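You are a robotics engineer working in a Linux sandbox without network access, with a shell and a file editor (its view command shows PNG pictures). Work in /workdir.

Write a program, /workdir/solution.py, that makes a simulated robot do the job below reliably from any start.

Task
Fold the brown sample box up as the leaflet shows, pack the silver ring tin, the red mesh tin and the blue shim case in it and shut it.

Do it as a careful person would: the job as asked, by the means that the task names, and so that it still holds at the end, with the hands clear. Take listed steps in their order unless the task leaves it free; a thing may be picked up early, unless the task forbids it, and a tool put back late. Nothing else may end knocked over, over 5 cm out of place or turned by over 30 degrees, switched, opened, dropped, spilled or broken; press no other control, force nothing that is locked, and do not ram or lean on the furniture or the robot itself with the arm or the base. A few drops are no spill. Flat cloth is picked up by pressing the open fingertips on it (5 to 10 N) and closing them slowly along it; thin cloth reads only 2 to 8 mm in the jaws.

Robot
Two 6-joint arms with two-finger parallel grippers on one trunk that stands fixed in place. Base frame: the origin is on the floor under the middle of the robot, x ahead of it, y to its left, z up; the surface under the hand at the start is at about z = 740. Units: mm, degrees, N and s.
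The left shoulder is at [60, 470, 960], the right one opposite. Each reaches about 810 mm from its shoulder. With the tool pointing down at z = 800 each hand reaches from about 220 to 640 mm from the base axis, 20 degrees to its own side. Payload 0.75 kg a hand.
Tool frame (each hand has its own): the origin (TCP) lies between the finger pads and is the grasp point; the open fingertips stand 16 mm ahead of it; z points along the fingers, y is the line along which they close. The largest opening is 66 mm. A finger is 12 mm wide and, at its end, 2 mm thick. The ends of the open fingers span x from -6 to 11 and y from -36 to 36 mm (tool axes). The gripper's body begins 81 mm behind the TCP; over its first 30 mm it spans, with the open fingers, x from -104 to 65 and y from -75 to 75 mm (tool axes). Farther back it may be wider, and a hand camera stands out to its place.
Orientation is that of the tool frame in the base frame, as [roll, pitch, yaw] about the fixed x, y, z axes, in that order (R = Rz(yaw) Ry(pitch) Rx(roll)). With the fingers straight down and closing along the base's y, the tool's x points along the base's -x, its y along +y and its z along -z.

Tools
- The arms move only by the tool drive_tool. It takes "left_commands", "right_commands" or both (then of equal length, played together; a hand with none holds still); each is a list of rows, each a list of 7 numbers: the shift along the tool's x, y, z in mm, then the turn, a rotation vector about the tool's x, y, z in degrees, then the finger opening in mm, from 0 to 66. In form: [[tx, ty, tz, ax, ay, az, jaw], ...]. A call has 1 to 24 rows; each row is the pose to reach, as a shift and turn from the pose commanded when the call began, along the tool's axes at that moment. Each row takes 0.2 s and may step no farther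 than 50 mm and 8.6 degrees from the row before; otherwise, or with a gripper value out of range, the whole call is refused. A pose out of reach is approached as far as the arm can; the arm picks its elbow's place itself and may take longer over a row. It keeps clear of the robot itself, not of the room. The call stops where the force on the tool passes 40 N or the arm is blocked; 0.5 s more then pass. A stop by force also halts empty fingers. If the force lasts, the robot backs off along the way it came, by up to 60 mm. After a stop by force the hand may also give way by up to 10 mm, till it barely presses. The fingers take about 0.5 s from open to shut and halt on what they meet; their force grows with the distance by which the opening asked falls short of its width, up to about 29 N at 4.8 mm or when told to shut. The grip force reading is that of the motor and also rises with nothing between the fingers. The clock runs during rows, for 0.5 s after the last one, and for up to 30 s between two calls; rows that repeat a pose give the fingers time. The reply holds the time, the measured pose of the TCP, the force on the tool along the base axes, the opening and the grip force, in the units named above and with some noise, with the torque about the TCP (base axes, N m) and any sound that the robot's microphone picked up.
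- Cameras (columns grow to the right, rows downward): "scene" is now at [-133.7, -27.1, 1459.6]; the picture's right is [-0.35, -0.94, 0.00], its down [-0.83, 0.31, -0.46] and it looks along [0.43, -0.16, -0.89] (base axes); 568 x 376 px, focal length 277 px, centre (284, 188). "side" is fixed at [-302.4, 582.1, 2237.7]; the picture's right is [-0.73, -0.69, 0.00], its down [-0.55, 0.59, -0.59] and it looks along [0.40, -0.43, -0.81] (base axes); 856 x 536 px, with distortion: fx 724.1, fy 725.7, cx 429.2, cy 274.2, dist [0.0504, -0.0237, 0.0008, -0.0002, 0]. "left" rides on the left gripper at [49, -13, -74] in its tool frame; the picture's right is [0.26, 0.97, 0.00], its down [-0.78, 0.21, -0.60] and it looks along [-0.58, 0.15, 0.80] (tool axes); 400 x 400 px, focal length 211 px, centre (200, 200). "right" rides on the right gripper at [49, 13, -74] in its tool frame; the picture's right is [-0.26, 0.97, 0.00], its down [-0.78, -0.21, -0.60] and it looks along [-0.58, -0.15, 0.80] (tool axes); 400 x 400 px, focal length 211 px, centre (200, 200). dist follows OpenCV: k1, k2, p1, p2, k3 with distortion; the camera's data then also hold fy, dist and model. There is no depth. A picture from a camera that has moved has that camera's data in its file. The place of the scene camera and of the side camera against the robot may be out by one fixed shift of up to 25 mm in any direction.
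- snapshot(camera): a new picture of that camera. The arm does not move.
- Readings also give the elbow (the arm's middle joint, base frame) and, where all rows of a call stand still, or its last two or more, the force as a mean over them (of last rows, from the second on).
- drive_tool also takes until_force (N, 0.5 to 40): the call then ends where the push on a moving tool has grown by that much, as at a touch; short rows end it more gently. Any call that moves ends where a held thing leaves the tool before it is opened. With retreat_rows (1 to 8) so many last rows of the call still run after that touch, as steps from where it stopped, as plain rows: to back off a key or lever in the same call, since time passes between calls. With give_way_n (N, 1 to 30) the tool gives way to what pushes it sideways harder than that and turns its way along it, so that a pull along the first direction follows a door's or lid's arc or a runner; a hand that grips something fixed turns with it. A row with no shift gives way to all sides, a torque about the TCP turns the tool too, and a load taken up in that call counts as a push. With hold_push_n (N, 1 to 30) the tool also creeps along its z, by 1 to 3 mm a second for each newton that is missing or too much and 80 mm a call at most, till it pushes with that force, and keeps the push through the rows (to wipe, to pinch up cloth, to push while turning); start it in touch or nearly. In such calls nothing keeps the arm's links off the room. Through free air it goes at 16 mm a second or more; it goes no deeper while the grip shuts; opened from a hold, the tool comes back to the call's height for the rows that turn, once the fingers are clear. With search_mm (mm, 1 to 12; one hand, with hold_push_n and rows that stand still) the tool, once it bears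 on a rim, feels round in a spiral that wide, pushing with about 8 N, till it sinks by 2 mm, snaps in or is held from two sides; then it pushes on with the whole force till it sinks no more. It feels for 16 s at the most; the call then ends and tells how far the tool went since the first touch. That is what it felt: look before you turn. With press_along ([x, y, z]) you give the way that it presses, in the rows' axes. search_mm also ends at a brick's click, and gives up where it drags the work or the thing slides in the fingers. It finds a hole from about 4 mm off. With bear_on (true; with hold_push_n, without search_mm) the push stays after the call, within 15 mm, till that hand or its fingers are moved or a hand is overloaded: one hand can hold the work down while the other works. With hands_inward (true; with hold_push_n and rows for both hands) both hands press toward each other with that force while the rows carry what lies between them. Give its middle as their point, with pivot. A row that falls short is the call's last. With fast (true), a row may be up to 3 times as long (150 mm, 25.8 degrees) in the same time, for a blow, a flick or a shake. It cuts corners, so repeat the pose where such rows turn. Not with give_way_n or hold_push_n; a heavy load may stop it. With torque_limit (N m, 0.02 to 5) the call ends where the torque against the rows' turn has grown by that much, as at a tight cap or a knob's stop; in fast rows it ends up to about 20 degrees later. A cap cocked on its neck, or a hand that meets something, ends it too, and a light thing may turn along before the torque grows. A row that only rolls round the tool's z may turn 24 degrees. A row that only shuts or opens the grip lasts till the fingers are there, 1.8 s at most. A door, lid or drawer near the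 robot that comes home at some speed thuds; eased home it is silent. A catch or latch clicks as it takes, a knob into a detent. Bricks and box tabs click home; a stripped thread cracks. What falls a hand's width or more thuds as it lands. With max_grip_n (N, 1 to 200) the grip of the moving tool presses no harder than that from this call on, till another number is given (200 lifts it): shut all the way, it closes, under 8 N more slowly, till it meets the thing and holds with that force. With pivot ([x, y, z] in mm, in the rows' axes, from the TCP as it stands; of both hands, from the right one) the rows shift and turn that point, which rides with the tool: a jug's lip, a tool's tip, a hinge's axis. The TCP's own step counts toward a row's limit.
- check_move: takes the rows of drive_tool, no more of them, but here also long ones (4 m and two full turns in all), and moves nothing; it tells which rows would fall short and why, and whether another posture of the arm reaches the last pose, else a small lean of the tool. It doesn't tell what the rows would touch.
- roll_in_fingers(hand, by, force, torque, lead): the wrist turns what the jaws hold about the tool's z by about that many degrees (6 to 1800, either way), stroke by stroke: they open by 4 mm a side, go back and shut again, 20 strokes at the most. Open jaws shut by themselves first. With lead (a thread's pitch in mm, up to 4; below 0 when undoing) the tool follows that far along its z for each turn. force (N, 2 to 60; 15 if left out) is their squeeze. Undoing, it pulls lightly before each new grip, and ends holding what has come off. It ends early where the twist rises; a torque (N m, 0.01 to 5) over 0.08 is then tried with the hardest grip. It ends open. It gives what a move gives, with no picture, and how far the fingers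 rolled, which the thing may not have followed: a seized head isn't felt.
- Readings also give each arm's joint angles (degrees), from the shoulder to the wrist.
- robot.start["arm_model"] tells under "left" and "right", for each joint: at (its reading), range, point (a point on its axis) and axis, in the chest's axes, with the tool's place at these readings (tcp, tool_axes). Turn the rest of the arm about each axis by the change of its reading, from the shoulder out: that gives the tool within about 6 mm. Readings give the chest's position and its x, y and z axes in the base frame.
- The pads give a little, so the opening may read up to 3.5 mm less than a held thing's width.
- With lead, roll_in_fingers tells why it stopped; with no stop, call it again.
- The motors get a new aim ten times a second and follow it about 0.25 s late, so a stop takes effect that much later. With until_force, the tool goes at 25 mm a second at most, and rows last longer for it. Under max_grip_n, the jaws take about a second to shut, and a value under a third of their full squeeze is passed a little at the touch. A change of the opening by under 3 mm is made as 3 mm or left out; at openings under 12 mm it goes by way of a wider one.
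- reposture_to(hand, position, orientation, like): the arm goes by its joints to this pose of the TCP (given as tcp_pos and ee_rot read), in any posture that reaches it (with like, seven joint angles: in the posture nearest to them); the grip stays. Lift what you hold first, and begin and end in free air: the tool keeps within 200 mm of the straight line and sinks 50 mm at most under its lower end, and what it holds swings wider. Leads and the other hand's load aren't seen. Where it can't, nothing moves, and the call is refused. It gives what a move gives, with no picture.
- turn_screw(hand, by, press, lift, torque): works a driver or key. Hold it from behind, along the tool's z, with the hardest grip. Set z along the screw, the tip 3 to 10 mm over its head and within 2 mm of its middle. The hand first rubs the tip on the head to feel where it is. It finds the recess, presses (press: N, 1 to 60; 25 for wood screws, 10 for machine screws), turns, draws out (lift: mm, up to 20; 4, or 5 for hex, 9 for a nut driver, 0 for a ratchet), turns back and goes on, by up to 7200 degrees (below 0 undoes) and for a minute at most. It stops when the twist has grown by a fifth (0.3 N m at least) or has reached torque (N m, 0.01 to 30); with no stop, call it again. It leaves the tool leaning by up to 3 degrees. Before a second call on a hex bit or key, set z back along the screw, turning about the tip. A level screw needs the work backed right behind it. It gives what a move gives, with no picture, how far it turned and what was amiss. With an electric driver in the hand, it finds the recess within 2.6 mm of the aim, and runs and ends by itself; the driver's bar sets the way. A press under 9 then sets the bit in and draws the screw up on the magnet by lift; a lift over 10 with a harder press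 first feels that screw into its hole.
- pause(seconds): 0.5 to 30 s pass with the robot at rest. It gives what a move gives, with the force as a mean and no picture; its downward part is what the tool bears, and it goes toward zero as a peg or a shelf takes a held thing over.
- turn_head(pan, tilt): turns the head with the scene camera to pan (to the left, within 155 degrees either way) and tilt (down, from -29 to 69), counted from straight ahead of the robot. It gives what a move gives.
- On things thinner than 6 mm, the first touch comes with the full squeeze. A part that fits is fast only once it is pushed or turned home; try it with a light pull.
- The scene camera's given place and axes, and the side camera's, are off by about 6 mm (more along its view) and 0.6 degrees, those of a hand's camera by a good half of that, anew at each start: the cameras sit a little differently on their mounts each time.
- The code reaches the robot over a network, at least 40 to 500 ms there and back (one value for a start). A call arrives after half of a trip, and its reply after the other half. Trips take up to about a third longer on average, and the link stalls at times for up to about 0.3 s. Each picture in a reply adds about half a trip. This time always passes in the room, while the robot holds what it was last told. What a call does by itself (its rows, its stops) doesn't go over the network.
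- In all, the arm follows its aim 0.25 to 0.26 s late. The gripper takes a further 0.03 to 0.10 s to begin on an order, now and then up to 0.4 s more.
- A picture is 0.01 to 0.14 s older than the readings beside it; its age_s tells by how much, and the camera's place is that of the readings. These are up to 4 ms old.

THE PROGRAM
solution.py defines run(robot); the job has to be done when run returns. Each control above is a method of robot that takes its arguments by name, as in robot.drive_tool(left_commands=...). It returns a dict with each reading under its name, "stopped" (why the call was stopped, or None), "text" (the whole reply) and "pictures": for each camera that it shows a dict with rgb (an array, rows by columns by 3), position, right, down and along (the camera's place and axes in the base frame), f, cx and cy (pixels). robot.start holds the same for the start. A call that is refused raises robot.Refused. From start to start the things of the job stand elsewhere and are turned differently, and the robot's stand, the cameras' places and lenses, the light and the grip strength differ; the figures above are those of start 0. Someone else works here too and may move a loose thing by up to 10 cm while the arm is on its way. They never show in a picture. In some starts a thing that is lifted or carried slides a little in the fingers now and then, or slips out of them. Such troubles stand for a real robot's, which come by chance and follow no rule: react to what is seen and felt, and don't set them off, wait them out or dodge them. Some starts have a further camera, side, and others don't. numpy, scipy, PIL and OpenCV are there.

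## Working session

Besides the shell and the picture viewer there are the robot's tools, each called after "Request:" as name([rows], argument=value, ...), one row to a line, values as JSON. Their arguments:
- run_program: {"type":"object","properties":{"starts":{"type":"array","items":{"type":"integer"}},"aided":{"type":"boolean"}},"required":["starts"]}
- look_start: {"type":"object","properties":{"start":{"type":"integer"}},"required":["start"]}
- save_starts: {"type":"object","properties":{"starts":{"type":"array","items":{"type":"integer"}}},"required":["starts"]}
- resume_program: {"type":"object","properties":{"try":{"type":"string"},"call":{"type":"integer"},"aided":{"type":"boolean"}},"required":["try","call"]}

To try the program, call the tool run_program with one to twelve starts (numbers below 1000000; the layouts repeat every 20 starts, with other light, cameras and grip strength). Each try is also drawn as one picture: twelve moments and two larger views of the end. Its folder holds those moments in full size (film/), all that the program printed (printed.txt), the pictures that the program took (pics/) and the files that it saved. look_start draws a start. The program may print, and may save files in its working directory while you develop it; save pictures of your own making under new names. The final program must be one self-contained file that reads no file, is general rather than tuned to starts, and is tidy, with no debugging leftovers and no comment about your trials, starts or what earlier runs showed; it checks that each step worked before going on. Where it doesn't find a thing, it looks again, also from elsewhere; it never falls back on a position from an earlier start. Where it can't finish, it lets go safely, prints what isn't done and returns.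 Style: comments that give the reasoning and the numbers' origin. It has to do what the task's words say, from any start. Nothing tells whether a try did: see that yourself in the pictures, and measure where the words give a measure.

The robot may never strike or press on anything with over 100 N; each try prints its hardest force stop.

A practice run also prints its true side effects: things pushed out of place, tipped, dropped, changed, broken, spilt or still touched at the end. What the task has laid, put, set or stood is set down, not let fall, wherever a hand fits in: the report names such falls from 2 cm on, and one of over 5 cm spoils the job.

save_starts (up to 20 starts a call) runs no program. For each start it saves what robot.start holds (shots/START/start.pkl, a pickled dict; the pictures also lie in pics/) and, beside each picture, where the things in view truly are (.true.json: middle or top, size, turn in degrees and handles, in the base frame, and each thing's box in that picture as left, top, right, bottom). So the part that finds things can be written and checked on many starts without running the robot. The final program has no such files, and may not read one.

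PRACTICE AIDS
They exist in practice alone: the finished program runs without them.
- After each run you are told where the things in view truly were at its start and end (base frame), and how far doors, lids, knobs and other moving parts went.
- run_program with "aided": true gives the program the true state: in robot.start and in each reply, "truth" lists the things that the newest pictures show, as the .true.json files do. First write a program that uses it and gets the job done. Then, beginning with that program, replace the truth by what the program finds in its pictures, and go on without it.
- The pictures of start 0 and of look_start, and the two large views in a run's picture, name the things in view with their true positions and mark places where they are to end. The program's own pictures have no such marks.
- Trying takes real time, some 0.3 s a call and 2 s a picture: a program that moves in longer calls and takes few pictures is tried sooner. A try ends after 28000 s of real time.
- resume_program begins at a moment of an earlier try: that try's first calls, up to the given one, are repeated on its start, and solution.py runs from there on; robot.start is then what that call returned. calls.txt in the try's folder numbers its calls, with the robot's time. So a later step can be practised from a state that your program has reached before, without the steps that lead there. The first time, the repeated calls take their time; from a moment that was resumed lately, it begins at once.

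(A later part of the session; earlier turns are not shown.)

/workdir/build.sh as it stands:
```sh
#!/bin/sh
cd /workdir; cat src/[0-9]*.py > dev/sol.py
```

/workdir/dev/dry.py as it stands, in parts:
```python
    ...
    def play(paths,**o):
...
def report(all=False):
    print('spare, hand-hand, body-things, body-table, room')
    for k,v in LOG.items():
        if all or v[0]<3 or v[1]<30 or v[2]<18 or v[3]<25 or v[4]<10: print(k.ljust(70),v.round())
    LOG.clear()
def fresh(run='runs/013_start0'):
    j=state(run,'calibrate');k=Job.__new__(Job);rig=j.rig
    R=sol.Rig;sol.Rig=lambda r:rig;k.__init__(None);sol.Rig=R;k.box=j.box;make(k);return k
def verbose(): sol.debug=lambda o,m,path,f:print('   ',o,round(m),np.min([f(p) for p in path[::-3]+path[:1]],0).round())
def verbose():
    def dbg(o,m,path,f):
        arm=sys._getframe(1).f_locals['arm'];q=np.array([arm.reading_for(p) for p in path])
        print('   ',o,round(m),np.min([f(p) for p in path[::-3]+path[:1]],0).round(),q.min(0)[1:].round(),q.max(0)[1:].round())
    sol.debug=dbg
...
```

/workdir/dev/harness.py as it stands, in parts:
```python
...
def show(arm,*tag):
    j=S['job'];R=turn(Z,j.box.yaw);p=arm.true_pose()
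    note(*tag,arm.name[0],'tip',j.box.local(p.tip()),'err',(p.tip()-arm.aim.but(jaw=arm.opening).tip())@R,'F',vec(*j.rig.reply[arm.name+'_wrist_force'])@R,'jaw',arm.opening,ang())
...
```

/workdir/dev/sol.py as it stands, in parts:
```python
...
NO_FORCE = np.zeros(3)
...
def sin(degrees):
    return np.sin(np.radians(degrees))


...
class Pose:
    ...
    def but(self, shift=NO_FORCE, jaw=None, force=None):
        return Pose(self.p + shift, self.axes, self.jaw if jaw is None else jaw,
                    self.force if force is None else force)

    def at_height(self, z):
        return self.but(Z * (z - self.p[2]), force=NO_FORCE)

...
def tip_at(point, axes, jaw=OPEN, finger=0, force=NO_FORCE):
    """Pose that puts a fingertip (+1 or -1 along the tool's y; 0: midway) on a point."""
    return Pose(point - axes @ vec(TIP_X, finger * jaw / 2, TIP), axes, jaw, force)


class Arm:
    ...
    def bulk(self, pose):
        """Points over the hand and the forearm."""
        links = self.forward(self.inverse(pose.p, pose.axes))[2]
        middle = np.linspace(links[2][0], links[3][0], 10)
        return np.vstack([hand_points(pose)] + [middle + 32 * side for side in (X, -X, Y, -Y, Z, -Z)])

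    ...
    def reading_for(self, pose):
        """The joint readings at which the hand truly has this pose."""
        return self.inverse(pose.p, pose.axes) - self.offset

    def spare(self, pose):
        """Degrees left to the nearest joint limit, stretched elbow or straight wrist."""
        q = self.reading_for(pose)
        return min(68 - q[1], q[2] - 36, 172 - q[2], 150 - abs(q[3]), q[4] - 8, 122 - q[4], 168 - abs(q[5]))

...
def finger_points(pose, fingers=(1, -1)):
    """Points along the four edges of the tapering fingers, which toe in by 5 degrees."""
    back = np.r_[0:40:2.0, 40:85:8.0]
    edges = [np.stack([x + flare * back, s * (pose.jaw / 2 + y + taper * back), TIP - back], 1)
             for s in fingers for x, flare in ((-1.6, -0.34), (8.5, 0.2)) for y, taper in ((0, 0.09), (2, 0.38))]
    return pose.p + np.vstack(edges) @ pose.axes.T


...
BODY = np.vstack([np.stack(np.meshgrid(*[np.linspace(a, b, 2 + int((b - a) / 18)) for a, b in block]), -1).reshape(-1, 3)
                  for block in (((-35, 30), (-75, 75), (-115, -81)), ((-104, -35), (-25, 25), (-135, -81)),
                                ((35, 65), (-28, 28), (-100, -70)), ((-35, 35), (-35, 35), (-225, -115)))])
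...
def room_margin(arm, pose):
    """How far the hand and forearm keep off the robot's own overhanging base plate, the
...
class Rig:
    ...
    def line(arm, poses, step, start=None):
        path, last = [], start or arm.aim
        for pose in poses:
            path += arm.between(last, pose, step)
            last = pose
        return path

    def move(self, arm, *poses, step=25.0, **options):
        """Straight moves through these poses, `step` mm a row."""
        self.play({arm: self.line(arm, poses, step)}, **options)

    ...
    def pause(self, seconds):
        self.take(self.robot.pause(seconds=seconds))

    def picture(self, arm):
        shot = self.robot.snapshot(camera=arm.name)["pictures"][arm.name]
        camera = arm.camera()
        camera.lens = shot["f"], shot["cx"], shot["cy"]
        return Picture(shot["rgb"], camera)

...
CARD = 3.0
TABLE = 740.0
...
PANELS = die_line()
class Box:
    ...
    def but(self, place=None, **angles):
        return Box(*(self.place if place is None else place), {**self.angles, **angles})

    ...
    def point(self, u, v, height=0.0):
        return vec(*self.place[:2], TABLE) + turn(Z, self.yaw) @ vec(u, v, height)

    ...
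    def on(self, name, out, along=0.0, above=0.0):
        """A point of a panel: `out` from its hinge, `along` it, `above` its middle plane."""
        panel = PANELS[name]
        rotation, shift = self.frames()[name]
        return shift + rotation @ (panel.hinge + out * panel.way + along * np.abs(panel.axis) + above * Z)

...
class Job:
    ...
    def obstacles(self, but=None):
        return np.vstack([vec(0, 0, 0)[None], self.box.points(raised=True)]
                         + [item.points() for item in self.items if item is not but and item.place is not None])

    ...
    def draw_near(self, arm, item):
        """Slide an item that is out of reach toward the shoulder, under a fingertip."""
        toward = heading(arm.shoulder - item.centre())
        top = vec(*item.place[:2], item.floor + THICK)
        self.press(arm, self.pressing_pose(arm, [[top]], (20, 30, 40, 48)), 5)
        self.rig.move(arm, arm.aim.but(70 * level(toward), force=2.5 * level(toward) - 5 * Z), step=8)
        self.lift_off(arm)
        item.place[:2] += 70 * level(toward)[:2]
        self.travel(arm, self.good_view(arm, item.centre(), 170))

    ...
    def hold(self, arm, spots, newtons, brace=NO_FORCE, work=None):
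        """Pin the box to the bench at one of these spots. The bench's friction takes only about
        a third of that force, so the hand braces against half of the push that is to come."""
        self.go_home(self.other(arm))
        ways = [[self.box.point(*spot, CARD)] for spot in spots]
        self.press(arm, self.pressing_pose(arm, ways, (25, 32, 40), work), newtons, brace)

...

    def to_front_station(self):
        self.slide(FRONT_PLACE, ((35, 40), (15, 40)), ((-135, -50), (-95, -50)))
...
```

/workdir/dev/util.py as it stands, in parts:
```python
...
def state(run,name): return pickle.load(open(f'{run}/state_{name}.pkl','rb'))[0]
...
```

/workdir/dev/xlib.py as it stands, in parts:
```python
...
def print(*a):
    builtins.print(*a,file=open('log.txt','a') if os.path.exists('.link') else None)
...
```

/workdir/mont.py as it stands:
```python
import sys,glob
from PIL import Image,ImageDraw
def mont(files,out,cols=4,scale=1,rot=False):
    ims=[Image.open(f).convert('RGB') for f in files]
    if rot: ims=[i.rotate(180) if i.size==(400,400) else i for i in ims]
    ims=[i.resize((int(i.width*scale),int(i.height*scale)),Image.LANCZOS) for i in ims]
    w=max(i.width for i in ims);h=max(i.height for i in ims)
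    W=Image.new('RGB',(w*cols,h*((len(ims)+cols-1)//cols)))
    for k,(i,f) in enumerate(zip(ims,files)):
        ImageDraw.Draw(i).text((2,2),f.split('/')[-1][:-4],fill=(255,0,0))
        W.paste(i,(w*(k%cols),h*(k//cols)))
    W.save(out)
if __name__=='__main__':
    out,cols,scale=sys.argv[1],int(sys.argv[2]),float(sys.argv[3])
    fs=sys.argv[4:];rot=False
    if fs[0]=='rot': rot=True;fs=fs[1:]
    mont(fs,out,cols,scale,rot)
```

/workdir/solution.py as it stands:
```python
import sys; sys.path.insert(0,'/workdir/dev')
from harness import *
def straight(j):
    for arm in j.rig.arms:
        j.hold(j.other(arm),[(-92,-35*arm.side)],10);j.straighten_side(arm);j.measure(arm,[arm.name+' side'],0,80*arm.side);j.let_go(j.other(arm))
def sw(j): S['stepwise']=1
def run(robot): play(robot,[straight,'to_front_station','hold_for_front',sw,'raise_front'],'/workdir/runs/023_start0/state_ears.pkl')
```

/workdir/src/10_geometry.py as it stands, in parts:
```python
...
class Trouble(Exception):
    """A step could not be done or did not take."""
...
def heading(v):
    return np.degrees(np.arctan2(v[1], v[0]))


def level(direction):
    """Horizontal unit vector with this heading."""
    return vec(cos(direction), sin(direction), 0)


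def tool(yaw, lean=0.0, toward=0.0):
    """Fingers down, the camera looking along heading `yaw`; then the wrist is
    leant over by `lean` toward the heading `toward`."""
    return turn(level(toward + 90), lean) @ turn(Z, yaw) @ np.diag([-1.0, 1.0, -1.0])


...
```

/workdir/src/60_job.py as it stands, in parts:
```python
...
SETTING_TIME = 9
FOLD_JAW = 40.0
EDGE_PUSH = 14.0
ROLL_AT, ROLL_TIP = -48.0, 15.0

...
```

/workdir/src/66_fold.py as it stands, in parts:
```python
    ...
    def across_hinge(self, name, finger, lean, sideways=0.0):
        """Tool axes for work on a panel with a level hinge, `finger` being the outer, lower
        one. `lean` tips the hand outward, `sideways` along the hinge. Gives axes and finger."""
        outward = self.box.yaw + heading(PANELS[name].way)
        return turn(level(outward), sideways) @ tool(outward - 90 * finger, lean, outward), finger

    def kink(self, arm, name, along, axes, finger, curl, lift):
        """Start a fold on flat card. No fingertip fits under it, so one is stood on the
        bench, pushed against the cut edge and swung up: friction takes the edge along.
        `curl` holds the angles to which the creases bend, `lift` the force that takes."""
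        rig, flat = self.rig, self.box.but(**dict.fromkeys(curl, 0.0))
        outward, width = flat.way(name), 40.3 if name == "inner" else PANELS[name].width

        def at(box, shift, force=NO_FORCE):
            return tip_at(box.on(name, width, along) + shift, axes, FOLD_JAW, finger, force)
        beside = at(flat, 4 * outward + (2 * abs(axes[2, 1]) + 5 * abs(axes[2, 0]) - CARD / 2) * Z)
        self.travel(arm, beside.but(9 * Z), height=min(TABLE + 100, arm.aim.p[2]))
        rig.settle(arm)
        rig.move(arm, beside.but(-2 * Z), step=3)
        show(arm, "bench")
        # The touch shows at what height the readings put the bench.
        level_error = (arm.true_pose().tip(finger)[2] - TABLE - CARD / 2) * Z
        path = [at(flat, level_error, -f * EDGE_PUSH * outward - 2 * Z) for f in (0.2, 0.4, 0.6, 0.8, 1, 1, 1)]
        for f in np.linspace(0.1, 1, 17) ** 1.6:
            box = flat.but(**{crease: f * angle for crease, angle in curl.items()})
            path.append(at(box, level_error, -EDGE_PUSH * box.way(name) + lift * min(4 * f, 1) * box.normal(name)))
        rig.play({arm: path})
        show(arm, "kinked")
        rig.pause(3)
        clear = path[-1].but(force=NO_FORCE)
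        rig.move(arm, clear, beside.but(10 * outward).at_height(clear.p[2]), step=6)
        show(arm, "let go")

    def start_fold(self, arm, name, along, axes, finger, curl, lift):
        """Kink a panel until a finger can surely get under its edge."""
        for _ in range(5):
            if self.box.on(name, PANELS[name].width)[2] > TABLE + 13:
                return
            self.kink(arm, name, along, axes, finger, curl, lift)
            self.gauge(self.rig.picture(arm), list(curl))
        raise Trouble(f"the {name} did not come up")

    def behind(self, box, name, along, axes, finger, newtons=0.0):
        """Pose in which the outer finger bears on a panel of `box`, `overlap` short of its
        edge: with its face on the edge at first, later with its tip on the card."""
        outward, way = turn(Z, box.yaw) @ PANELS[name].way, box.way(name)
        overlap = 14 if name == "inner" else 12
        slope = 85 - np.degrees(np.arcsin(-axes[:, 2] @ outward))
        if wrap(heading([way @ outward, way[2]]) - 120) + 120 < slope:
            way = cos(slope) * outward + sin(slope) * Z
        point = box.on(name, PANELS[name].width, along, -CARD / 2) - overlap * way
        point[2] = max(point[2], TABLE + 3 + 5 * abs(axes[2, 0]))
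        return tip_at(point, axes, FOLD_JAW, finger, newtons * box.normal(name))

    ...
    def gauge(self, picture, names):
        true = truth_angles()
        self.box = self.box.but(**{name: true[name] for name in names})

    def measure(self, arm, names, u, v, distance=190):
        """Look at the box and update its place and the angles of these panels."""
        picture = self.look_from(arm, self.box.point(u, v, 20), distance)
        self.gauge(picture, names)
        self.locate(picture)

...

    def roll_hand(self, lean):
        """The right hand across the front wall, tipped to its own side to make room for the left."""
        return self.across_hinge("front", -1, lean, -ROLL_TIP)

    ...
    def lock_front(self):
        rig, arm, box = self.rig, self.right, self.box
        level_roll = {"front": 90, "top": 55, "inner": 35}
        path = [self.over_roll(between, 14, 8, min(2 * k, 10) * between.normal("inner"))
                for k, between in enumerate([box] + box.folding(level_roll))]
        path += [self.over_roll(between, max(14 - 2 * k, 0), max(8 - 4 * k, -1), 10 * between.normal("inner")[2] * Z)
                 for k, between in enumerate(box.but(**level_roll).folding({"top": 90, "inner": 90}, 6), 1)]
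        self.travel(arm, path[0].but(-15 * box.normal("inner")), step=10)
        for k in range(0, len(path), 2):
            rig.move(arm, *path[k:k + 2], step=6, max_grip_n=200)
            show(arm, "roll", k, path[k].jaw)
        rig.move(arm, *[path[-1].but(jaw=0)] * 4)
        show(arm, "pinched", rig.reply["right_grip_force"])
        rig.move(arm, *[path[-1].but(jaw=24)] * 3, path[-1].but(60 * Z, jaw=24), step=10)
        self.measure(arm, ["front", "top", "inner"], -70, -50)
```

View /workdir/runs/029_start0/film.png

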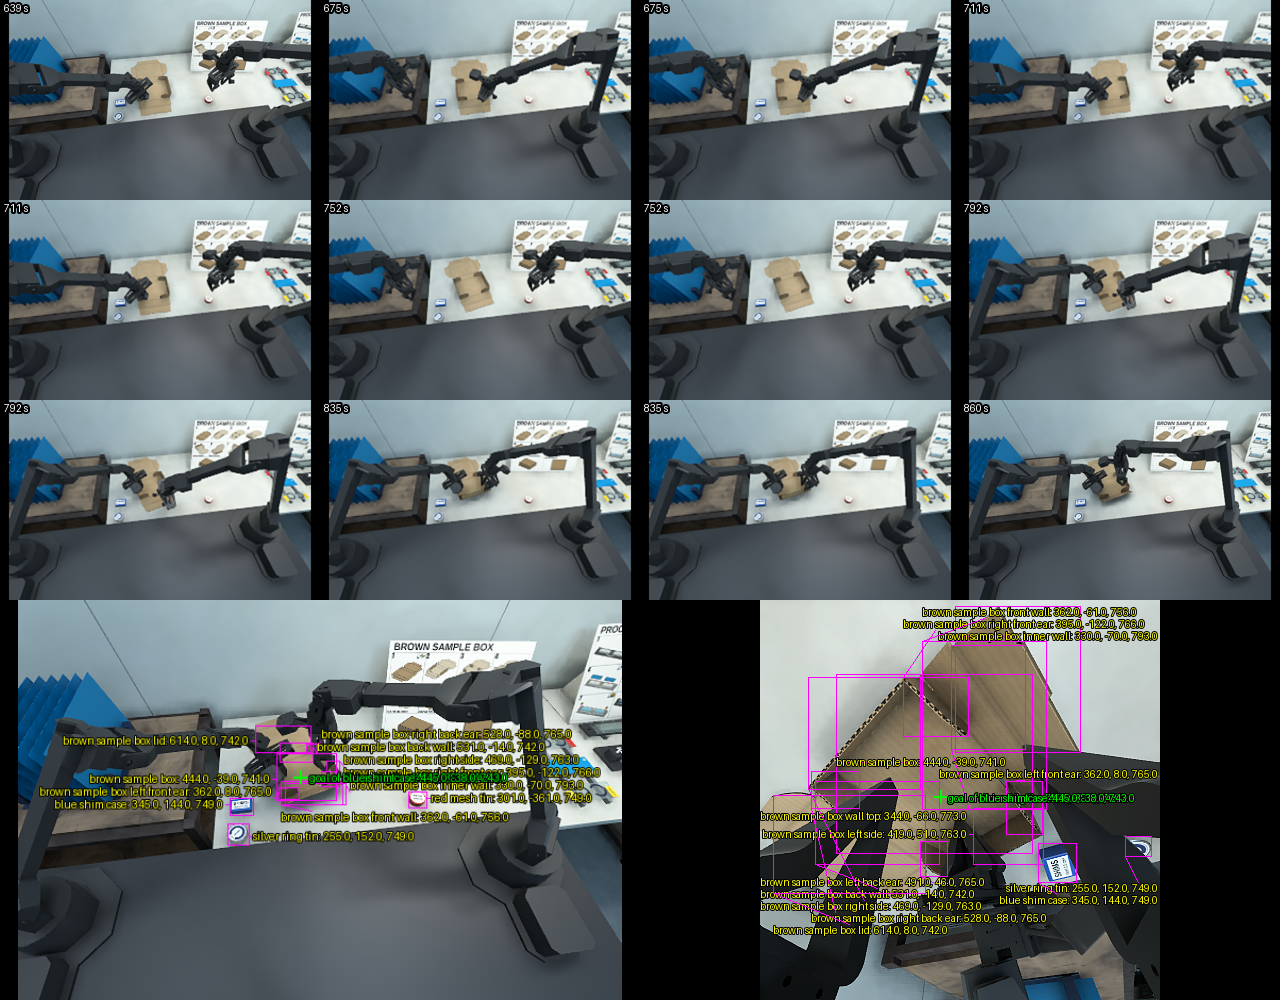

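```bash
cd /workdir && python3 - <<'E'
import json,glob
d=json.load(open('shots/0/pics/000_scene.true.json'))
for t in d['things']: print({k:v for k,v in t.items() if k not in('box',)})
E
python3 mont.py 2>/dev/null | head; ls runs/004_start14/*.png runs/005_start14/pics | head -60; cat runs/004_start14/solution.py | head -60
```

```text
{'name': 'brown sample box', 'centre': [336.0, -141.0, 741.0], 'size': [183.0, 138.0, 3.0], 'yaw': -76.0, 'tilt': 0, 'foot_top_z': [740.0, 743.0]}
{'name': 'silver ring tin', 'centre': [269.0, 116.0, 749.0], 'size': [54.0, 54.0, 18.0], 'yaw': -93.0, 'tilt': 0, 'foot_top_z': [740.0, 758.0]}
{'name': 'brown sample box inside', 'top': [338.0, -141.0, 743.0], 'size': [156.0, 101.0], 'yaw': -76.0}
{'name': 'red mesh tin', 'centre': [301.0, -361.0, 749.0], 'size': [46.0, 46.0, 18.0], 'yaw': -104.0, 'tilt': 0, 'foot_top_z': [740.0, 758.0]}
{'name': 'blue shim case', 'centre': [430.0, 79.0, 749.0], 'size': [60.0, 40.0, 18.0], 'yaw': -66.0, 'tilt': 0, 'foot_top_z': [740.0, 758.0]}
{'name': 'brown sample box left back ear', 'centre': [398.0, -10.0, 741.0], 'handles': [[417.0, -15.0, 741.0]], 'moves': 'turns', 'axis': [0.23, -0.97, 0.0], 'pivot': [374.0, -15.0, 741.0], 'now': 0.0, 'shut_open': [90.0, 0.0]}
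{'name': 'brown sample box left side', 'centre': [310.0, -31.0, 741.0], 'moves': 'turns', 'axis': [0.97, 0.23, 0.0], 'pivot': [315.0, -52.0, 741.0], 'now': 0.0, 'shut_open': [90.0, 0.0]}
{'name': 'brown sample box left lid wing', 'centre': [486.0, 1.0, 741.0], 'handles': [[493.0, 14.0, 741.0]], 'moves': 'turns', 'axis': [0.97, 0.23, 0.0], 'pivot': [487.0, -15.0, 741.0], 'now': 0.0, 'shut_open': [90.0, 0.0]}
{'name': 'brown sample box left front ear', 'centre': [220.0, -53.0, 741.0], 'handles': [[201.0, -66.0, 741.0]], 'moves': 'turns', 'axis': [-0.23, 0.97, 0.0], 'pivot': [246.0, -46.0, 741.0], 'now': -0.0, 'shut_open': [90.0, 0.0]}
{'name': 'brown sample box back wall', 'centre': [425.0, -120.0, 741.0], 'moves': 'turns', 'axis': [0.23, -0.97, 0.0], 'pivot': [403.0, -125.0, 741.0], 'now': -0.0, 'shut_open': [90.0, 0.0]}
{'name': 'brown sample box right side', 'centre': [363.0, -251.0, 741.0], 'moves': 'turns', 'axis': [-0.97, -0.23, 0.0], 'pivot': [358.0, -230.0, 741.0], 'now': 0.0, 'shut_open': [90.0, 0.0]}
{'name': 'brown sample box right back ear', 'centre': [450.0, -230.0, 741.0], 'handles': [[467.0, -222.0, 741.0]], 'moves': 'turns', 'axis': [0.23, -0.97, 0.0], 'pivot': [427.0, -236.0, 741.0], 'now': 0.0, 'shut_open': [90.0, 0.0]}
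{'name': 'brown sample box lid', 'centre': [508.0, -100.0, 741.0], 'moves': 'turns', 'axis': [0.23, -0.97, 0.0], 'pivot': [445.0, -115.0, 741.0], 'now': -0.0, 'shut_open': [90.0, 0.0]}
{'name': 'brown sample box right front ear', 'centre': [272.0, -273.0, 741.0], 'handles': [[251.0, -273.0, 741.0]], 'moves': 'turns', 'axis': [-0.23, 0.97, 0.0], 'pivot': [299.0, -267.0, 741.0], 'now': -0.0, 'shut_open': [90.0, 0.0]}
{'name': 'brown sample box front wall', 'centre': [248.0, -162.0, 741.0], 'moves': 'turns', 'axis': [-0.23, 0.97, 0.0], 'pivot': [269.0, -157.0, 741.0], 'now': -0.0, 'shut_open': [90.0, 0.0]}
{'name': 'brown sample box wall top', 'centre': [224.0, -168.0, 741.0], 'moves': 'turns', 'axis': [-0.23, 0.97, 0.0], 'pivot': [227.0, -167.0, 741.0], 'now': -0.0, 'shut_open': [90.0, 0.0]}
runs/004_start14/film.png

runs/005_start14/pics:
000_left.json
000_left.png
000_right.json
000_right.png
000_scene.json
000_scene.png
000_side.json
000_side.png
004_left.json
004_left.png
007_left.json
007_left.png
009_left.json
009_left.png
011_left.json
011_left.png
014_left.json
014_left.png
016_left.json
016_left.png
018_left.json
018_left.png
021_left.json
021_left.png
023_left.json
023_left.png
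025_left.json
025_left.png
028_left.json
028_left.png
030_left.json
030_left.png
032_left.json
032_left.png
035_left.json
035_left.png
037_left.json
037_left.png
039_left.json
039_left.png
044_left.json
044_left.png
045_right.json
045_right.png
047_left.json
047_left.png
048_right.json
048_right.png
051_left.json
051_left.png
052_right.json
052_right.png
054_left.json
054_left.png
055_right.json
055_right.png
058_left.json
import numpy as np, os
from scipy.spatial.transform import Rotation as Rot
def rpy(a): return Rot.from_euler('xyz',a,degrees=True).as_matrix()
class Arm:
    def __init__(s,robot,name):
        s.r=robot;s.n=name
        s.p=np.array(robot.start[name+'_tcp_pos'],float);s.R=rpy(robot.start[name+'_ee_rot']);s.j=66
    def go(s,p,R,j=None,snap=True,**kw):
        j=s.j if j is None else j
        p=np.array(p,float)
        d=s.R.T@(p-s.p);rv=Rot.from_matrix(s.R.T@R).as_rotvec(degrees=True)
        n=int(max(np.linalg.norm(d)/30,np.linalg.norm(rv)/8,1))+1
        rows=[list(d*k/n)+list(rv*k/n)+[j] for k in range(1,n+1)]
        r=s.r.drive_tool(**{s.n+'_commands':rows},**kw)
        s.p=p;s.R=R;s.j=j
        if snap: s.r.snapshot(camera=s.n)
        return r
def cam_R(along,hand='right'):
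    a=np.array(along,float);a/=np.linalg.norm(a)
    return a
def run(robot):
    print(os.getcwd(),os.listdir('.'),[m for m in dir(robot) if not m.startswith('_')])
    R=Arm(robot,'right');L=Arm(robot,'left')
    print([t for t in robot.start['truth'] if 'leaflet' in str(t)] if isinstance(robot.start['truth'],list) else robot.start['truth'])
    D=rpy([180,0,180])
    L.go([300,150,1000],D)
    Rr=Rot.from_euler('z',-15,degrees=True).as_matrix()@Rot.from_euler('y',-45,degrees=True).as_matrix()@D
    Rr=Rot.from_euler('z',0,degrees=True).as_matrix()@Rot.from_euler('y',-55,degrees=True).as_matrix()@D
    R.go([400,-400,1030],Rr)
    for z,x in [(1010,440),(930,420),(860,385)]:
        for y in ([-380,-470,-570,-670] if z!=930 else [-670,-570,-470,-380]):
            R.go([x,y,z],Rr)
    R.go([370,-500,1000],Rr,snap=False)
    R.go([370,-400,1000],D,snap=False)
    L.go([350,-140,950],D)
    L.go([400,-140,850],D)
    L.go([300,-140,850],D)
    L.go([480,-140,850],D,j=0)
    robot.snapshot(camera='scene');robot.snapshot(camera='side')
    L.go([400,-140,900],rpy([180,0,90]),j=66)
    robot.snapshot(camera='scene');robot.snapshot(camera='side')
```

```bash
cd /workdir && python3 - <<'E'
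import cv2,numpy as np
ims=[cv2.imread(f'runs/004_start14/pics/{n:03d}_right.png') for n in (7,9,12,14)]
im=np.hstack([cv2.resize(i,None,fx=1.6,fy=1.6,interpolation=cv2.INTER_CUBIC) for i in ims[:2]])
im2=np.hstack([cv2.resize(i,None,fx=1.6,fy=1.6,interpolation=cv2.INTER_CUBIC) for i in [cv2.imread(f'runs/004_start14/pics/{n:03d}_right.png') for n in (21,19)]])
cv2.imwrite('pics/m1.png',np.vstack([im,im2]))
E
```

```text
(no output)
```

View /workdir/pics/m1.png

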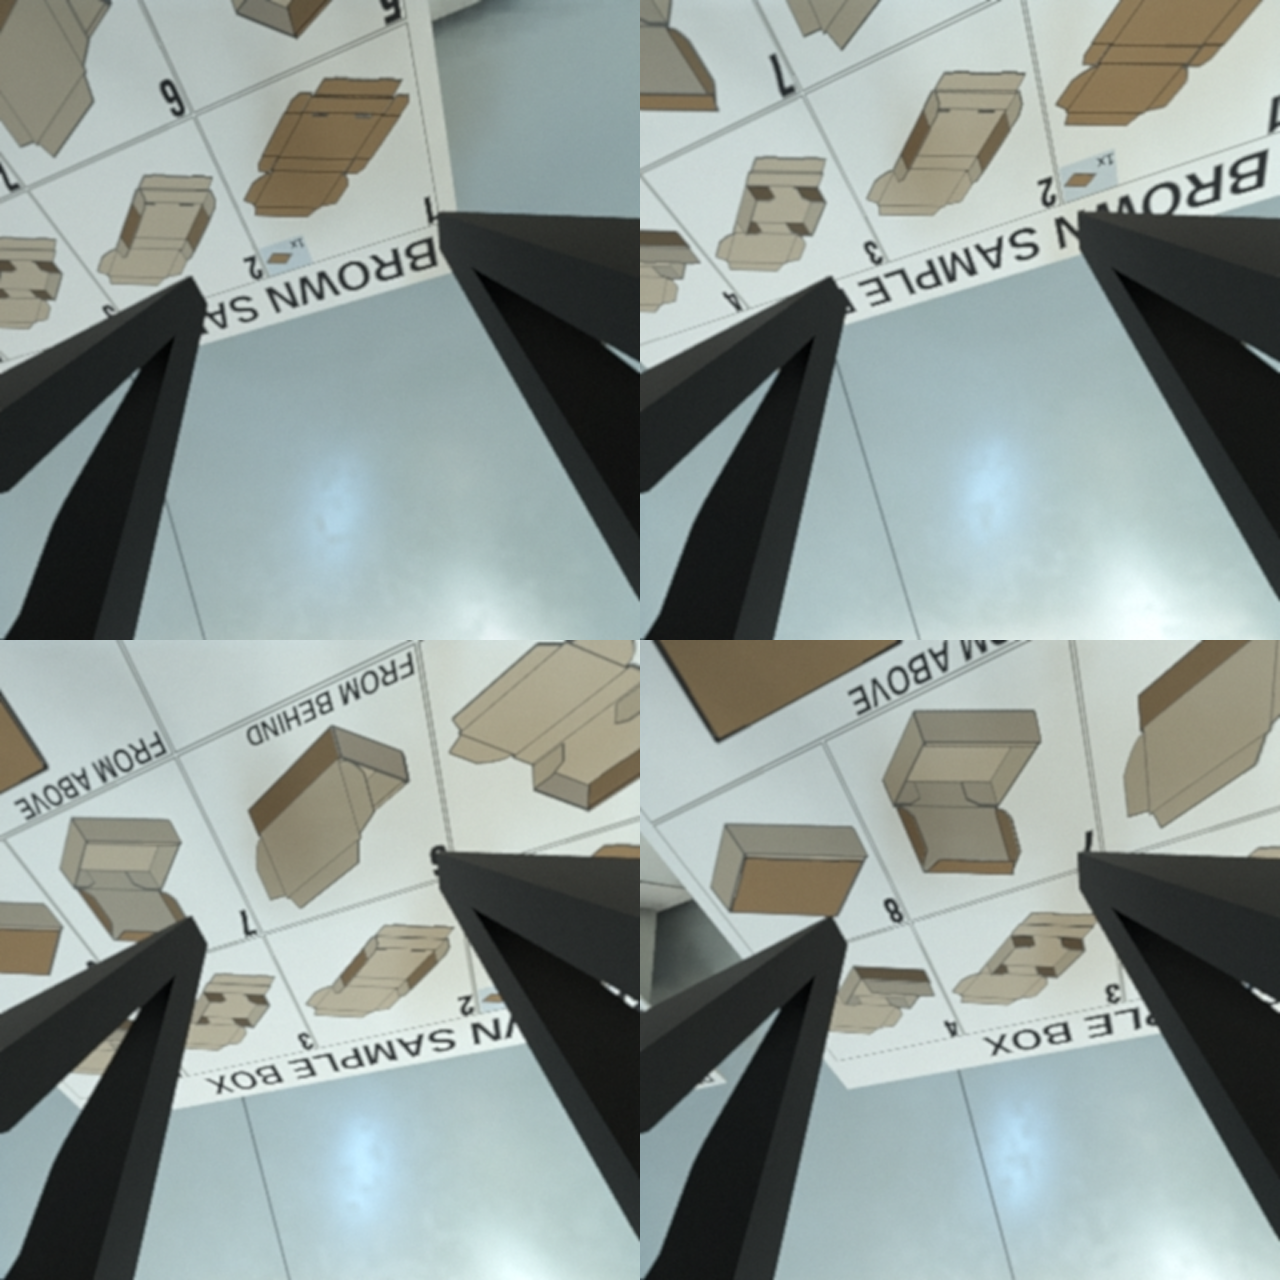

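```bash
cd /workdir && python3 - <<'E'
s=open('src/66_fold.py').read()
old=s[s.index("        rig.play({arm: path})\n        show(arm, \"kinked\")"):s.index("    def behind(")]
new='''        rig.play({arm: path})
        show(arm, "kinked")

    def start_fold(self, arm, name, along, axes, finger, curl, lift):
        """Kink a panel until a finger can surely get under its edge."""
        rig = self.rig
        for _ in range(5):
            if self.box.on(name, PANELS[name].width)[2] > TABLE + 13:
                return
            self.kink(arm, name, along, axes, finger, curl, lift)
            rig.pause(3)
            clear, flat = arm.aim.but(force=NO_FORCE), self.box.but(**dict.fromkeys(curl, 0.0))
            beside = tip_at(flat.on(name, PANELS[name].width + 14, along), axes, FOLD_JAW, finger)
            rig.move(arm, clear, beside.at_height(clear.p[2]), step=6)
            show(arm, "let go")
            self.gauge(rig.picture(arm), list(curl))
        raise Trouble(f"the {name} did not come up")

'''
s=s.replace(old,new)
i=s.index("    def roll_hand(")
s=s[:i]+'''    def at_front(self, u, height, lean, jaw, finger=-1, push=(0, 0), along=ROLL_AT):
        """The right hand across the front wall; finger -1 is the outer one. `push` is inward and up."""
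        axes, _ = self.across_hinge("front", -1, lean)
        return tip_at(self.box.point(u, along, height), axes, jaw, finger, push[0] * level(self.box.yaw) + push[1] * Z)

    def hold_for_front(self):
        work = [self.at_front(*pose) for pose in ((-160, 0, 17, 40), (-112, 5, -28, 0), (-100, 35, -28, 0),
                                                  (-72, 30, 45, 66), (-72, 15, 0, 20), (-72, 70, 0, 20))]
        self.hold(self.left, [(15, 50), (15, 45), (25, 45), (25, 55)], 24, -5 * level(self.box.yaw), work)

    def steps(self, arm, tag, *poses, step=5, **options):
        path = self.rig.line(arm, poses, step)
        for k in range(0, len(path), 3):
            self.rig.play({arm: path[k:k + 3]}, **options)
            show(arm, tag, k)

    def crease_roll(self):
        rig, arm, strip = self.rig, self.right, ["front", "top", "inner"]
        self.measure(arm, strip, -110, -40)
        self.kink(arm, "inner", ROLL_AT, *self.across_hinge("front", -1, 17), {"front": 12, "top": 32, "inner": 20}, 1.5)
        self.steps(arm, "fork", self.at_front(-138, 30, 17, 40, push=(9, 0)), self.at_front(-129, 6, 17, 30, push=(8, 0)),
                   self.at_front(-121, 4, 0, 16, push=(3, -4)))
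        rig.move(arm, *[self.at_front(-113, 5, 0, 0, 0, (0, -2))] * 3, max_grip_n=15)
        show(arm, "pinched", rig.reply["right_grip_force"])
        self.steps(arm, "lean", self.at_front(-112, 6, -28, 0, 0, (0, -2)))
        rig.pause(SETTING_TIME)
        show(arm, "held")
        self.steps(arm, "lift", self.at_front(-109, 21, -28, 0, 0, (2, 5)), self.at_front(-97, 37, -28, 0, 0, (4, 4)))
        rig.pause(3)
        rig.move(arm, *[self.at_front(-105, 28, -10, 0, 0)] * 2, *[self.at_front(-105, 28, -10, 30, 0)] * 2,
                 self.at_front(-103, 85, -5, 30, 0), step=10)
        show(arm, "released")
        self.measure(arm, strip, -90, -40)
'''
open('src/66_fold.py','w').write(s)
s=open('src/60_job.py').read()
s=s.replace("ROLL_AT, ROLL_TIP = -48.0, 15.0","ROLL_AT = -20.0")
open('src/60_job.py','w').write(s)
E
./build.sh; cat > dev/t10.py <<'E'
from dry import *
j=fresh();k=state('runs/029_start0','to_front_station');j.box=k.box
for a,b in zip(j.items,k.items): a.place=b.place
j.gauge=lambda p,n:None
j.rig.reply={'right_grip_force':0}
j.find_box=lambda a:None;verbose('pressing_pose');j.hold_for_front();j.crease_roll();report(True)
E
python3 dev/t10.py | tail -40
```

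```text
    ([([450.4,  12.1, 743. ])], 25, 25, 180) 46 [ 44.  23. -18. 157.] [ 46.  71. -18.  37.  39.] [ 52.  72. -15.  43.  42.]
    ([([451.6,   7.3, 743. ])], 25, 0, 180) 48 [ 44.  12. -18. 148.] [45. 73.  2. 31. -1.] [51. 74.  2. 38. -1.]
    ([([451.6,   7.3, 743. ])], 25, 0, 135) 49 [ 43.  19. -19. 146.] [44. 74.  2. 31. 44.] [51. 74.  2. 38. 44.]
    ([([451.6,   7.3, 743. ])], 25, 25, 180) 43 [ 44.  20. -19. 155.] [ 46.  70. -17.  38.  39.] [ 53.  70. -15.  44.  42.]
    ([([451.6,   7.3, 743. ])], 25, 25, 90) 45 [ 48.  21. -14. 150.] [ 46.  71. -18.  37. 129.] [ 52.  72. -15.  43. 132.]
    ([([451.6,   7.3, 743. ])], 25, 50, 180) 27 [ 44.  14. -17. 160.] [ 52.  59. -24.  53.  67.] [ 58.  59. -22.  59.  71.]
    ([([461.3,   9.7, 743. ])], 25, 0, 180) 46 [ 44.  12. -18. 153.] [45. 72.  2. 32. -1.] [52. 72.  2. 39. -1.]
    ([([461.3,   9.7, 743. ])], 25, 0, 135) 46 [ 43.  18. -18. 153.] [45. 72.  2. 32. 44.] [52. 72.  2. 39. 44.]
    ([([461.3,   9.7, 743. ])], 25, 25, 180) 40 [ 44.  20. -18. 161.] [ 47.  68. -17.  39.  38.] [ 54.  68. -15.  45.  41.]
    ([([461.3,   9.7, 743. ])], 25, 50, 180) 24 [ 44.  17. -17. 165.] [ 53.  57. -24.  54.  67.] [ 59.  57. -22.  60.  70.]
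choose pressing_pose 0 []Traceback (most recent call last):
  File "/workdir/dev/t10.py", line 6, in <module>
    j.find_box=lambda a:None;verbose('pressing_pose');j.hold_for_front();j.crease_roll();report(True)
                                                      ~~~~~~~~~~~~~~~~^^
  File "/workdir/dev/sol.py", line 1385, in hold_for_front
    self.hold(self.left, [(15, 50), (15, 45), (25, 45), (25, 55)], 24, -5 * level(self.box.yaw), work)
    ~~~~~~~~~^^^^^^^^^^^^^^^^^^^^^^^^^^^^^^^^^^^^^^^^^^^^^^^^^^^^^^^^^^^^^^^^^^^^^^^^^^^^^^^^^^^^^^^^^
  File "/workdir/dev/sol.py", line 1162, in hold
    self.press(arm, self.pressing_pose(arm, ways, (25, 32, 40), work), newtons, brace)
                    ~~~~~~~~~~~~~~~~~~^^^^^^^^^^^^^^^^^^^^^^^^^^^^^^^
  File "/workdir/dev/sol.py", line 1146, in pressing_pose
    return self.choose(arm, product(ways, leans, (0, 25, 50), (-90, -135, 180, 135, 90)), along, work)[1][0]
           ~~~~~~~~~~~^^^^^^^^^^^^^^^^^^^^^^^^^^^^^^^^^^^^^^^^^^^^^^^^^^^^^^^^^^^^^^^^^^^^^^^^^^^^^^^^
  File "/workdir/dev/sol.py", line 889, in choose
    raise Trouble(f"the {arm.name} hand has no room to work")
sol.Trouble: the left hand has no room to work
```

```bash
cd /workdir && cat > dev/t11.py <<'E'
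from dry import *
j=fresh();k=state('runs/029_start0','to_front_station');j.box=k.box
for a,b in zip(j.items,k.items): a.place=b.place
def af(u,h,lean,jaw,along,side):
    axes,_=j.across_hinge('front',-1,lean,side);return tip_at(j.box.point(u,along,h),axes,jaw,-1)
L=j.left;things=cKDTree(j.obstacles())
cands=[]
for spot in ((15,50),(25,55),(35,50),(0,55),(10,40)):
  p=j.box.point(*spot,CARD)
  for lean,aside,yaw in product((25,32,40),(0,25,50,-20),(-90,-135,180,135,90,45,0,-45)):
    toward=heading(L.shoulder-p)-aside;axes=tool(toward+yaw,lean,toward);pose=tip_at(p+2*sin(lean)*Z,axes,0)
    f=finger_points(pose);body=pose.p+BODY@pose.axes.T
    if things.query(f[f[:,2]>p[2]+9])[0].min()>4 and L.spare(pose)>3 and things.query(body)[0].min()>12: cands.append((spot,lean,aside,yaw,L.bulk(pose)))
print(len(cands))
for along,side,li in product((-20,-35,-48),(0,-15),(-28,-20,-12)):
    W=[af(*p,along,side) for p in ((-160,0,17,40),(-112,5,li,0),(-100,35,li,0),(-72,30,45,66),(-72,15,0,20),(-72,70,0,20))]
    T=[cKDTree(j.right.bulk(w)) for w in W]
    r=sorted([(min(d:=[t.query(c[4])[0].min() for t in T]),c[:4],np.round(d)) for c in cands],key=lambda r:-r[0])
    print(along,side,li,'spare',[round(j.right.spare(w)) for w in W],'room',[round(room_margin(j.right,w)) for w in W],r[0][1:], [ (x[1],round(x[0])) for x in r if x[1][0]==(15,50)][:1])
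E
python3 dev/t11.py
```

```text
46
-20 0 -28 spare [9, 9, 9, 15, 21, 26] room [25, 120, 123, 63, 120, 120] (((0, 55), 40, 25, 180), array([79., 24., 12., 46., 12., 10.])) [(((15, 50), 25, 25, 180), 3)]
-20 0 -20 spare [9, 15, 16, 15, 21, 26] room [25, 117, 120, 63, 120, 120] (((25, 55), 25, 50, 90), array([86., 32., 17., 56., 15., 25.])) [(((15, 50), 25, 25, 180), 4)]
-20 0 -12 spare [9, 20, 22, 15, 21, 26] room [25, 108, 116, 63, 120, 120] (((25, 55), 25, 50, 90), array([86., 33., 29., 56., 15., 25.])) [(((15, 50), 25, 25, 180), 6)]
-20 -15 -28 spare [7, 13, 14, 16, 25, 31] room [32, 93, 96, 68, 86, 86] (((25, 55), 25, 50, 90), array([104.,  35.,  26.,  76.,  32.,  47.])) [(((15, 50), 25, 25, 180), 8)]
-20 -15 -20 spare [7, 19, 21, 16, 25, 31] room [32, 87, 90, 68, 86, 86] (((25, 55), 25, 50, 90), array([104.,  40.,  34.,  76.,  32.,  47.])) [(((15, 50), 25, 25, 180), 15)]
-20 -15 -12 spare [7, 24, 26, 16, 25, 31] room [32, 81, 84, 68, 86, 86] (((25, 55), 25, 50, 90), array([104.,  52.,  43.,  76.,  32.,  47.])) [(((15, 50), 25, 25, 180), 14)]
-35 0 -28 spare [10, 10, 11, 18, 23, 28] room [28, 105, 108, 66, 106, 106] (((25, 55), 25, 50, 90), array([93., 36., 18., 69., 24., 34.])) [(((15, 50), 25, 25, 180), 5)]
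-35 0 -20 spare [10, 17, 18, 18, 23, 28] room [28, 102, 105, 66, 106, 106] (((25, 55), 25, 50, 90), array([93., 36., 25., 69., 24., 34.])) [(((15, 50), 25, 25, 180), 8)]
-35 0 -12 spare [10, 22, 23, 18, 23, 28] room [28, 99, 102, 66, 106, 106] (((25, 55), 25, 50, 90), array([93., 45., 36., 69., 24., 34.])) [(((15, 50), 25, 25, 180), 8)]
-35 -15 -28 spare [5, 14, 16, 16, 26, 32] room [35, 79, 81, 70, 71, 71] (((25, 55), 25, 50, 90), array([115.,  48.,  40.,  87.,  46.,  60.])) [(((15, 50), 25, 25, 180), 14)]
-35 -15 -20 spare [5, 20, 22, 16, 26, 32] room [35, 72, 75, 70, 71, 71] (((25, 55), 25, 50, 90), array([115.,  53.,  45.,  87.,  46.,  60.])) [(((15, 50), 25, 25, 180), 26)]
-35 -15 -12 spare [5, 25, 27, 16, 26, 32] room [35, 67, 69, 70, 71, 71] (((25, 55), 25, 50, 90), array([115.,  62.,  53.,  87.,  46.,  60.])) [(((15, 50), 25, 25, 180), 26)]
-48 0 -28 spare [10, 12, 13, 20, 24, 29] room [31, 93, 96, 69, 93, 93] (((25, 55), 25, 50, 90), array([101.,  44.,  29.,  76.,  35.,  44.])) [(((15, 50), 25, 25, 180), 10)]
-48 0 -20 spare [10, 18, 19, 20, 24, 29] room [31, 90, 92, 69, 93, 93] (((25, 55), 25, 50, 90), array([101.,  44.,  36.,  76.,  35.,  44.])) [(((15, 50), 25, 25, 180), 17)]
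-48 0 -12 spare [10, 23, 25, 20, 24, 29] room [31, 86, 89, 69, 93, 93] (((25, 55), 25, 50, 90), array([101.,  52.,  44.,  76.,  35.,  44.])) [(((15, 50), 25, 25, 180), 17)]
-48 -15 -28 spare [4, 15, 17, 16, 27, 33] room [38, 66, 69, 62, 59, 59] (((25, 55), 25, 50, 90), array([125.,  59.,  52.,  94.,  58.,  71.])) [(((15, 50), 25, 0, 45), 26)]
-48 -15 -20 spare [4, 21, 23, 16, 27, 33] room [38, 60, 63, 62, 59, 59] (((25, 55), 25, 50, 90), array([125.,  64.,  57.,  94.,  58.,  71.])) [(((15, 50), 25, 0, 45), 31)]
-48 -15 -12 spare [4, 26, 28, 16, 27, 33] room [38, 56, 57, 62, 59, 59] (((25, 55), 25, 50, 90), array([125.,  73.,  63.,  94.,  58.,  71.])) [(((15, 50), 25, 0, 45), 32)]
```

```bash
cd /workdir && python3 - <<'E'
s=open('src/66_fold.py').read()
s=s.replace('''    def at_front(self, u, height, lean, jaw, finger=-1, push=(0, 0), along=ROLL_AT):
        """The right hand across the front wall; finger -1 is the outer one. `push` is inward and up."""
        axes, _ = self.across_hinge("front", -1, lean)
        return tip_at(self.box.point(u, along, height), axes, jaw, finger, push[0] * level(self.box.yaw) + push[1] * Z)
''','''    def at_front(self, u, height, lean, jaw, finger=-1, push=(0, 0), aside=1.0):
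        """The right hand across the front wall, off to its own side to leave the left one room.
        Finger -1 is the outer one; `push` is inward and upward."""
        axes, _ = self.across_hinge("front", -1, lean, -15 * aside)
        return tip_at(self.box.point(u, -15 - 17 * aside, height), axes, jaw, finger,
                      push[0] * level(self.box.yaw) + push[1] * Z)
''')
s=s.replace("((-160, 0, 17, 40), (-112, 5, -28, 0)","((-112, 5, -28, 0)")
s=s.replace("[(15, 50), (15, 45), (25, 45), (25, 55)]","[(25, 55), (20, 50)]")
s=s.replace('self.kink(arm, "inner", ROLL_AT,','self.kink(arm, "inner", -15,')
s=s.replace("self.at_front(-138, 30, 17, 40, push=(9, 0)), self.at_front(-129, 6, 17, 30, push=(8, 0)),\n                   self.at_front(-121, 4, 0, 16, push=(3, -4)))","self.at_front(-138, 30, 17, 40, push=(9, 0), aside=0),\n                   self.at_front(-129, 7, 17, 30, push=(8, 0), aside=0.3), self.at_front(-121, 5, 0, 16, push=(3, -4)))")
open('src/66_fold.py','w').write(s)
E
./build.sh; python3 dev/t10.py | tail -14
cat > solution.py <<'E'
import sys; sys.path.insert(0,'/workdir/dev')
from harness import *
def run(robot): play(robot,['hold_for_front','crease_roll'],'/workdir/runs/029_start0/state_to_front_station.pkl')
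E
```

```text
    ([([455.2,  13.3, 743. ])], 25, 25, 180) 44 [ 44.  23.  -2. 157.] [ 46.  71. -18.  37.  39.] [ 52.  71. -15.  44.  42.]
choose pressing_pose 0 []Traceback (most recent call last):
  File "/workdir/dev/t10.py", line 6, in <module>
    j.find_box=lambda a:None;verbose('pressing_pose');j.hold_for_front();j.crease_roll();report(True)
                                                      ~~~~~~~~~~~~~~~~^^
  File "/workdir/dev/sol.py", line 1387, in hold_for_front
    self.hold(self.left, [(25, 55), (20, 50)], 24, -5 * level(self.box.yaw), work)
    ~~~~~~~~~^^^^^^^^^^^^^^^^^^^^^^^^^^^^^^^^^^^^^^^^^^^^^^^^^^^^^^^^^^^^^^^^^^^^^
  File "/workdir/dev/sol.py", line 1162, in hold
    self.press(arm, self.pressing_pose(arm, ways, (25, 32, 40), work), newtons, brace)
                    ~~~~~~~~~~~~~~~~~~^^^^^^^^^^^^^^^^^^^^^^^^^^^^^^^
  File "/workdir/dev/sol.py", line 1146, in pressing_pose
    return self.choose(arm, product(ways, leans, (0, 25, 50), (-90, -135, 180, 135, 90)), along, work)[1][0]
           ~~~~~~~~~~~^^^^^^^^^^^^^^^^^^^^^^^^^^^^^^^^^^^^^^^^^^^^^^^^^^^^^^^^^^^^^^^^^^^^^^^^^^^^^^^^
  File "/workdir/dev/sol.py", line 889, in choose
    raise Trouble(f"the {arm.name} hand has no room to work")
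sol.Trouble: the left hand has no room to work
```

```bash
cd /workdir && python3 dev/t10.py 2>&1| grep -v "^ *File\|~~" | cut -c1-150 | head -30; cat >> dev/t11.py <<'E'
print('---')
for spot in ((25,55),(25,50),(22,52),(20,55),(28,52)):
  p=j.box.point(*spot,CARD)
  for lean,aside,yaw in product((20,25),(40,50),(90,)):
    toward=heading(L.shoulder-p)-aside;axes=tool(toward+yaw,lean,toward);pose=tip_at(p+2*sin(lean)*Z,axes,0)
    f=finger_points(pose);print(spot,lean,aside,things.query(f[f[:,2]>p[2]+9])[0].min().round(1),L.reading_for(pose),L.spare(pose.but(60*Z)).round(),[round(cKDTree(j.right.bulk(af(*q,-32,-15))).query(L.bulk(pose))[0].min()) for q in ((-112,5,-28,0),(-100,35,-28,0),(-72,15,0,20))])
E
python3 dev/t11.py | sed -n '/---/,$p'
```

```text
    ([([455.2,  13.3, 743. ])], 25, 25, 180) 44 [ 44.  23.  -2. 157.] [ 46.  71. -18.  37.  39.] [ 52.  71. -15.  44.  42.]
choose pressing_pose 0 []
Traceback (most recent call last):
sol.Trouble: the left hand has no room to work
---
(25, 55) 20 40 1.6 [-44.8  55.4  63.3 -16.3  49.5 144.6] 18.0 [29, 21, 26]
(25, 55) 20 50 2.0 [-43.9  57.5  59.  -18.1  54.8 155.4] 15.0 [35, 28, 32]
(25, 55) 25 40 2.4 [-43.5  53.8  68.3 -23.7  44.3 151.8] 20.0 [39, 31, 37]
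(25, 55) 25 50 4.1 [-42.4  56.2  63.3 -25.1  50.9 162. ] 10.0 [45, 38, 43]
(25, 50) 20 40 4.8 [-45.1  56.4  61.4 -16.   50.4 144.2] 17.0 [25, 16, 22]
(25, 50) 20 50 4.1 [-44.2  58.5  56.9 -17.8  55.8 154.9] 15.0 [30, 23, 28]
(25, 50) 25 40 3.2 [-43.8  54.6  66.5 -23.3  45.1 151.2] 20.0 [35, 26, 32]
(25, 50) 25 50 3.0 [-42.7  57.1  61.3 -24.7  51.8 161.3] 10.0 [41, 33, 38]
(22, 52) 20 40 4.4 [-45.2  55.7  62.7 -16.2  49.8 144.5] 18.0 [26, 17, 22]
(22, 52) 20 50 3.3 [-44.3  57.8  58.4 -18.   55.1 155.2] 15.0 [32, 24, 29]
(22, 52) 25 40 2.8 [-43.9  54.   67.8 -23.6  44.5 151.7] 20.0 [36, 27, 33]
(22, 52) 25 50 3.2 [-42.8  56.4  62.7 -25.   51.1 161.8] 10.0 [42, 34, 39]
(20, 55) 20 40 2.3 [-45.2  54.9  64.3 -16.4  49.  144.9] 19.0 [27, 20, 24]
(20, 55) 20 50 2.9 [-44.3  57.   60.1 -18.2  54.3 155.6] 15.0 [33, 25, 31]
(20, 55) 25 40 1.6 [-43.9  53.3  69.2 -23.9  43.8 152.2] 20.0 [38, 30, 35]
(20, 55) 25 50 4.7 [-42.8  55.7  64.3 -25.3  50.5 162.3] 9.0 [44, 35, 42]
(28, 52) 20 40 4.7 [-44.7  56.3  61.5 -16.   50.3 144.2] 18.0 [28, 19, 26]
(28, 52) 20 50 3.1 [-43.8  58.5  57.1 -17.8  55.7 154.9] 15.0 [33, 25, 30]
(28, 52) 25 40 2.6 [-43.4  54.5  66.7 -23.3  45.  151.3] 20.0 [38, 29, 35]
(28, 52) 25 50 3.9 [-42.3  57.   61.5 -24.7  51.7 161.4] 10.0 [43, 35, 41]
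```

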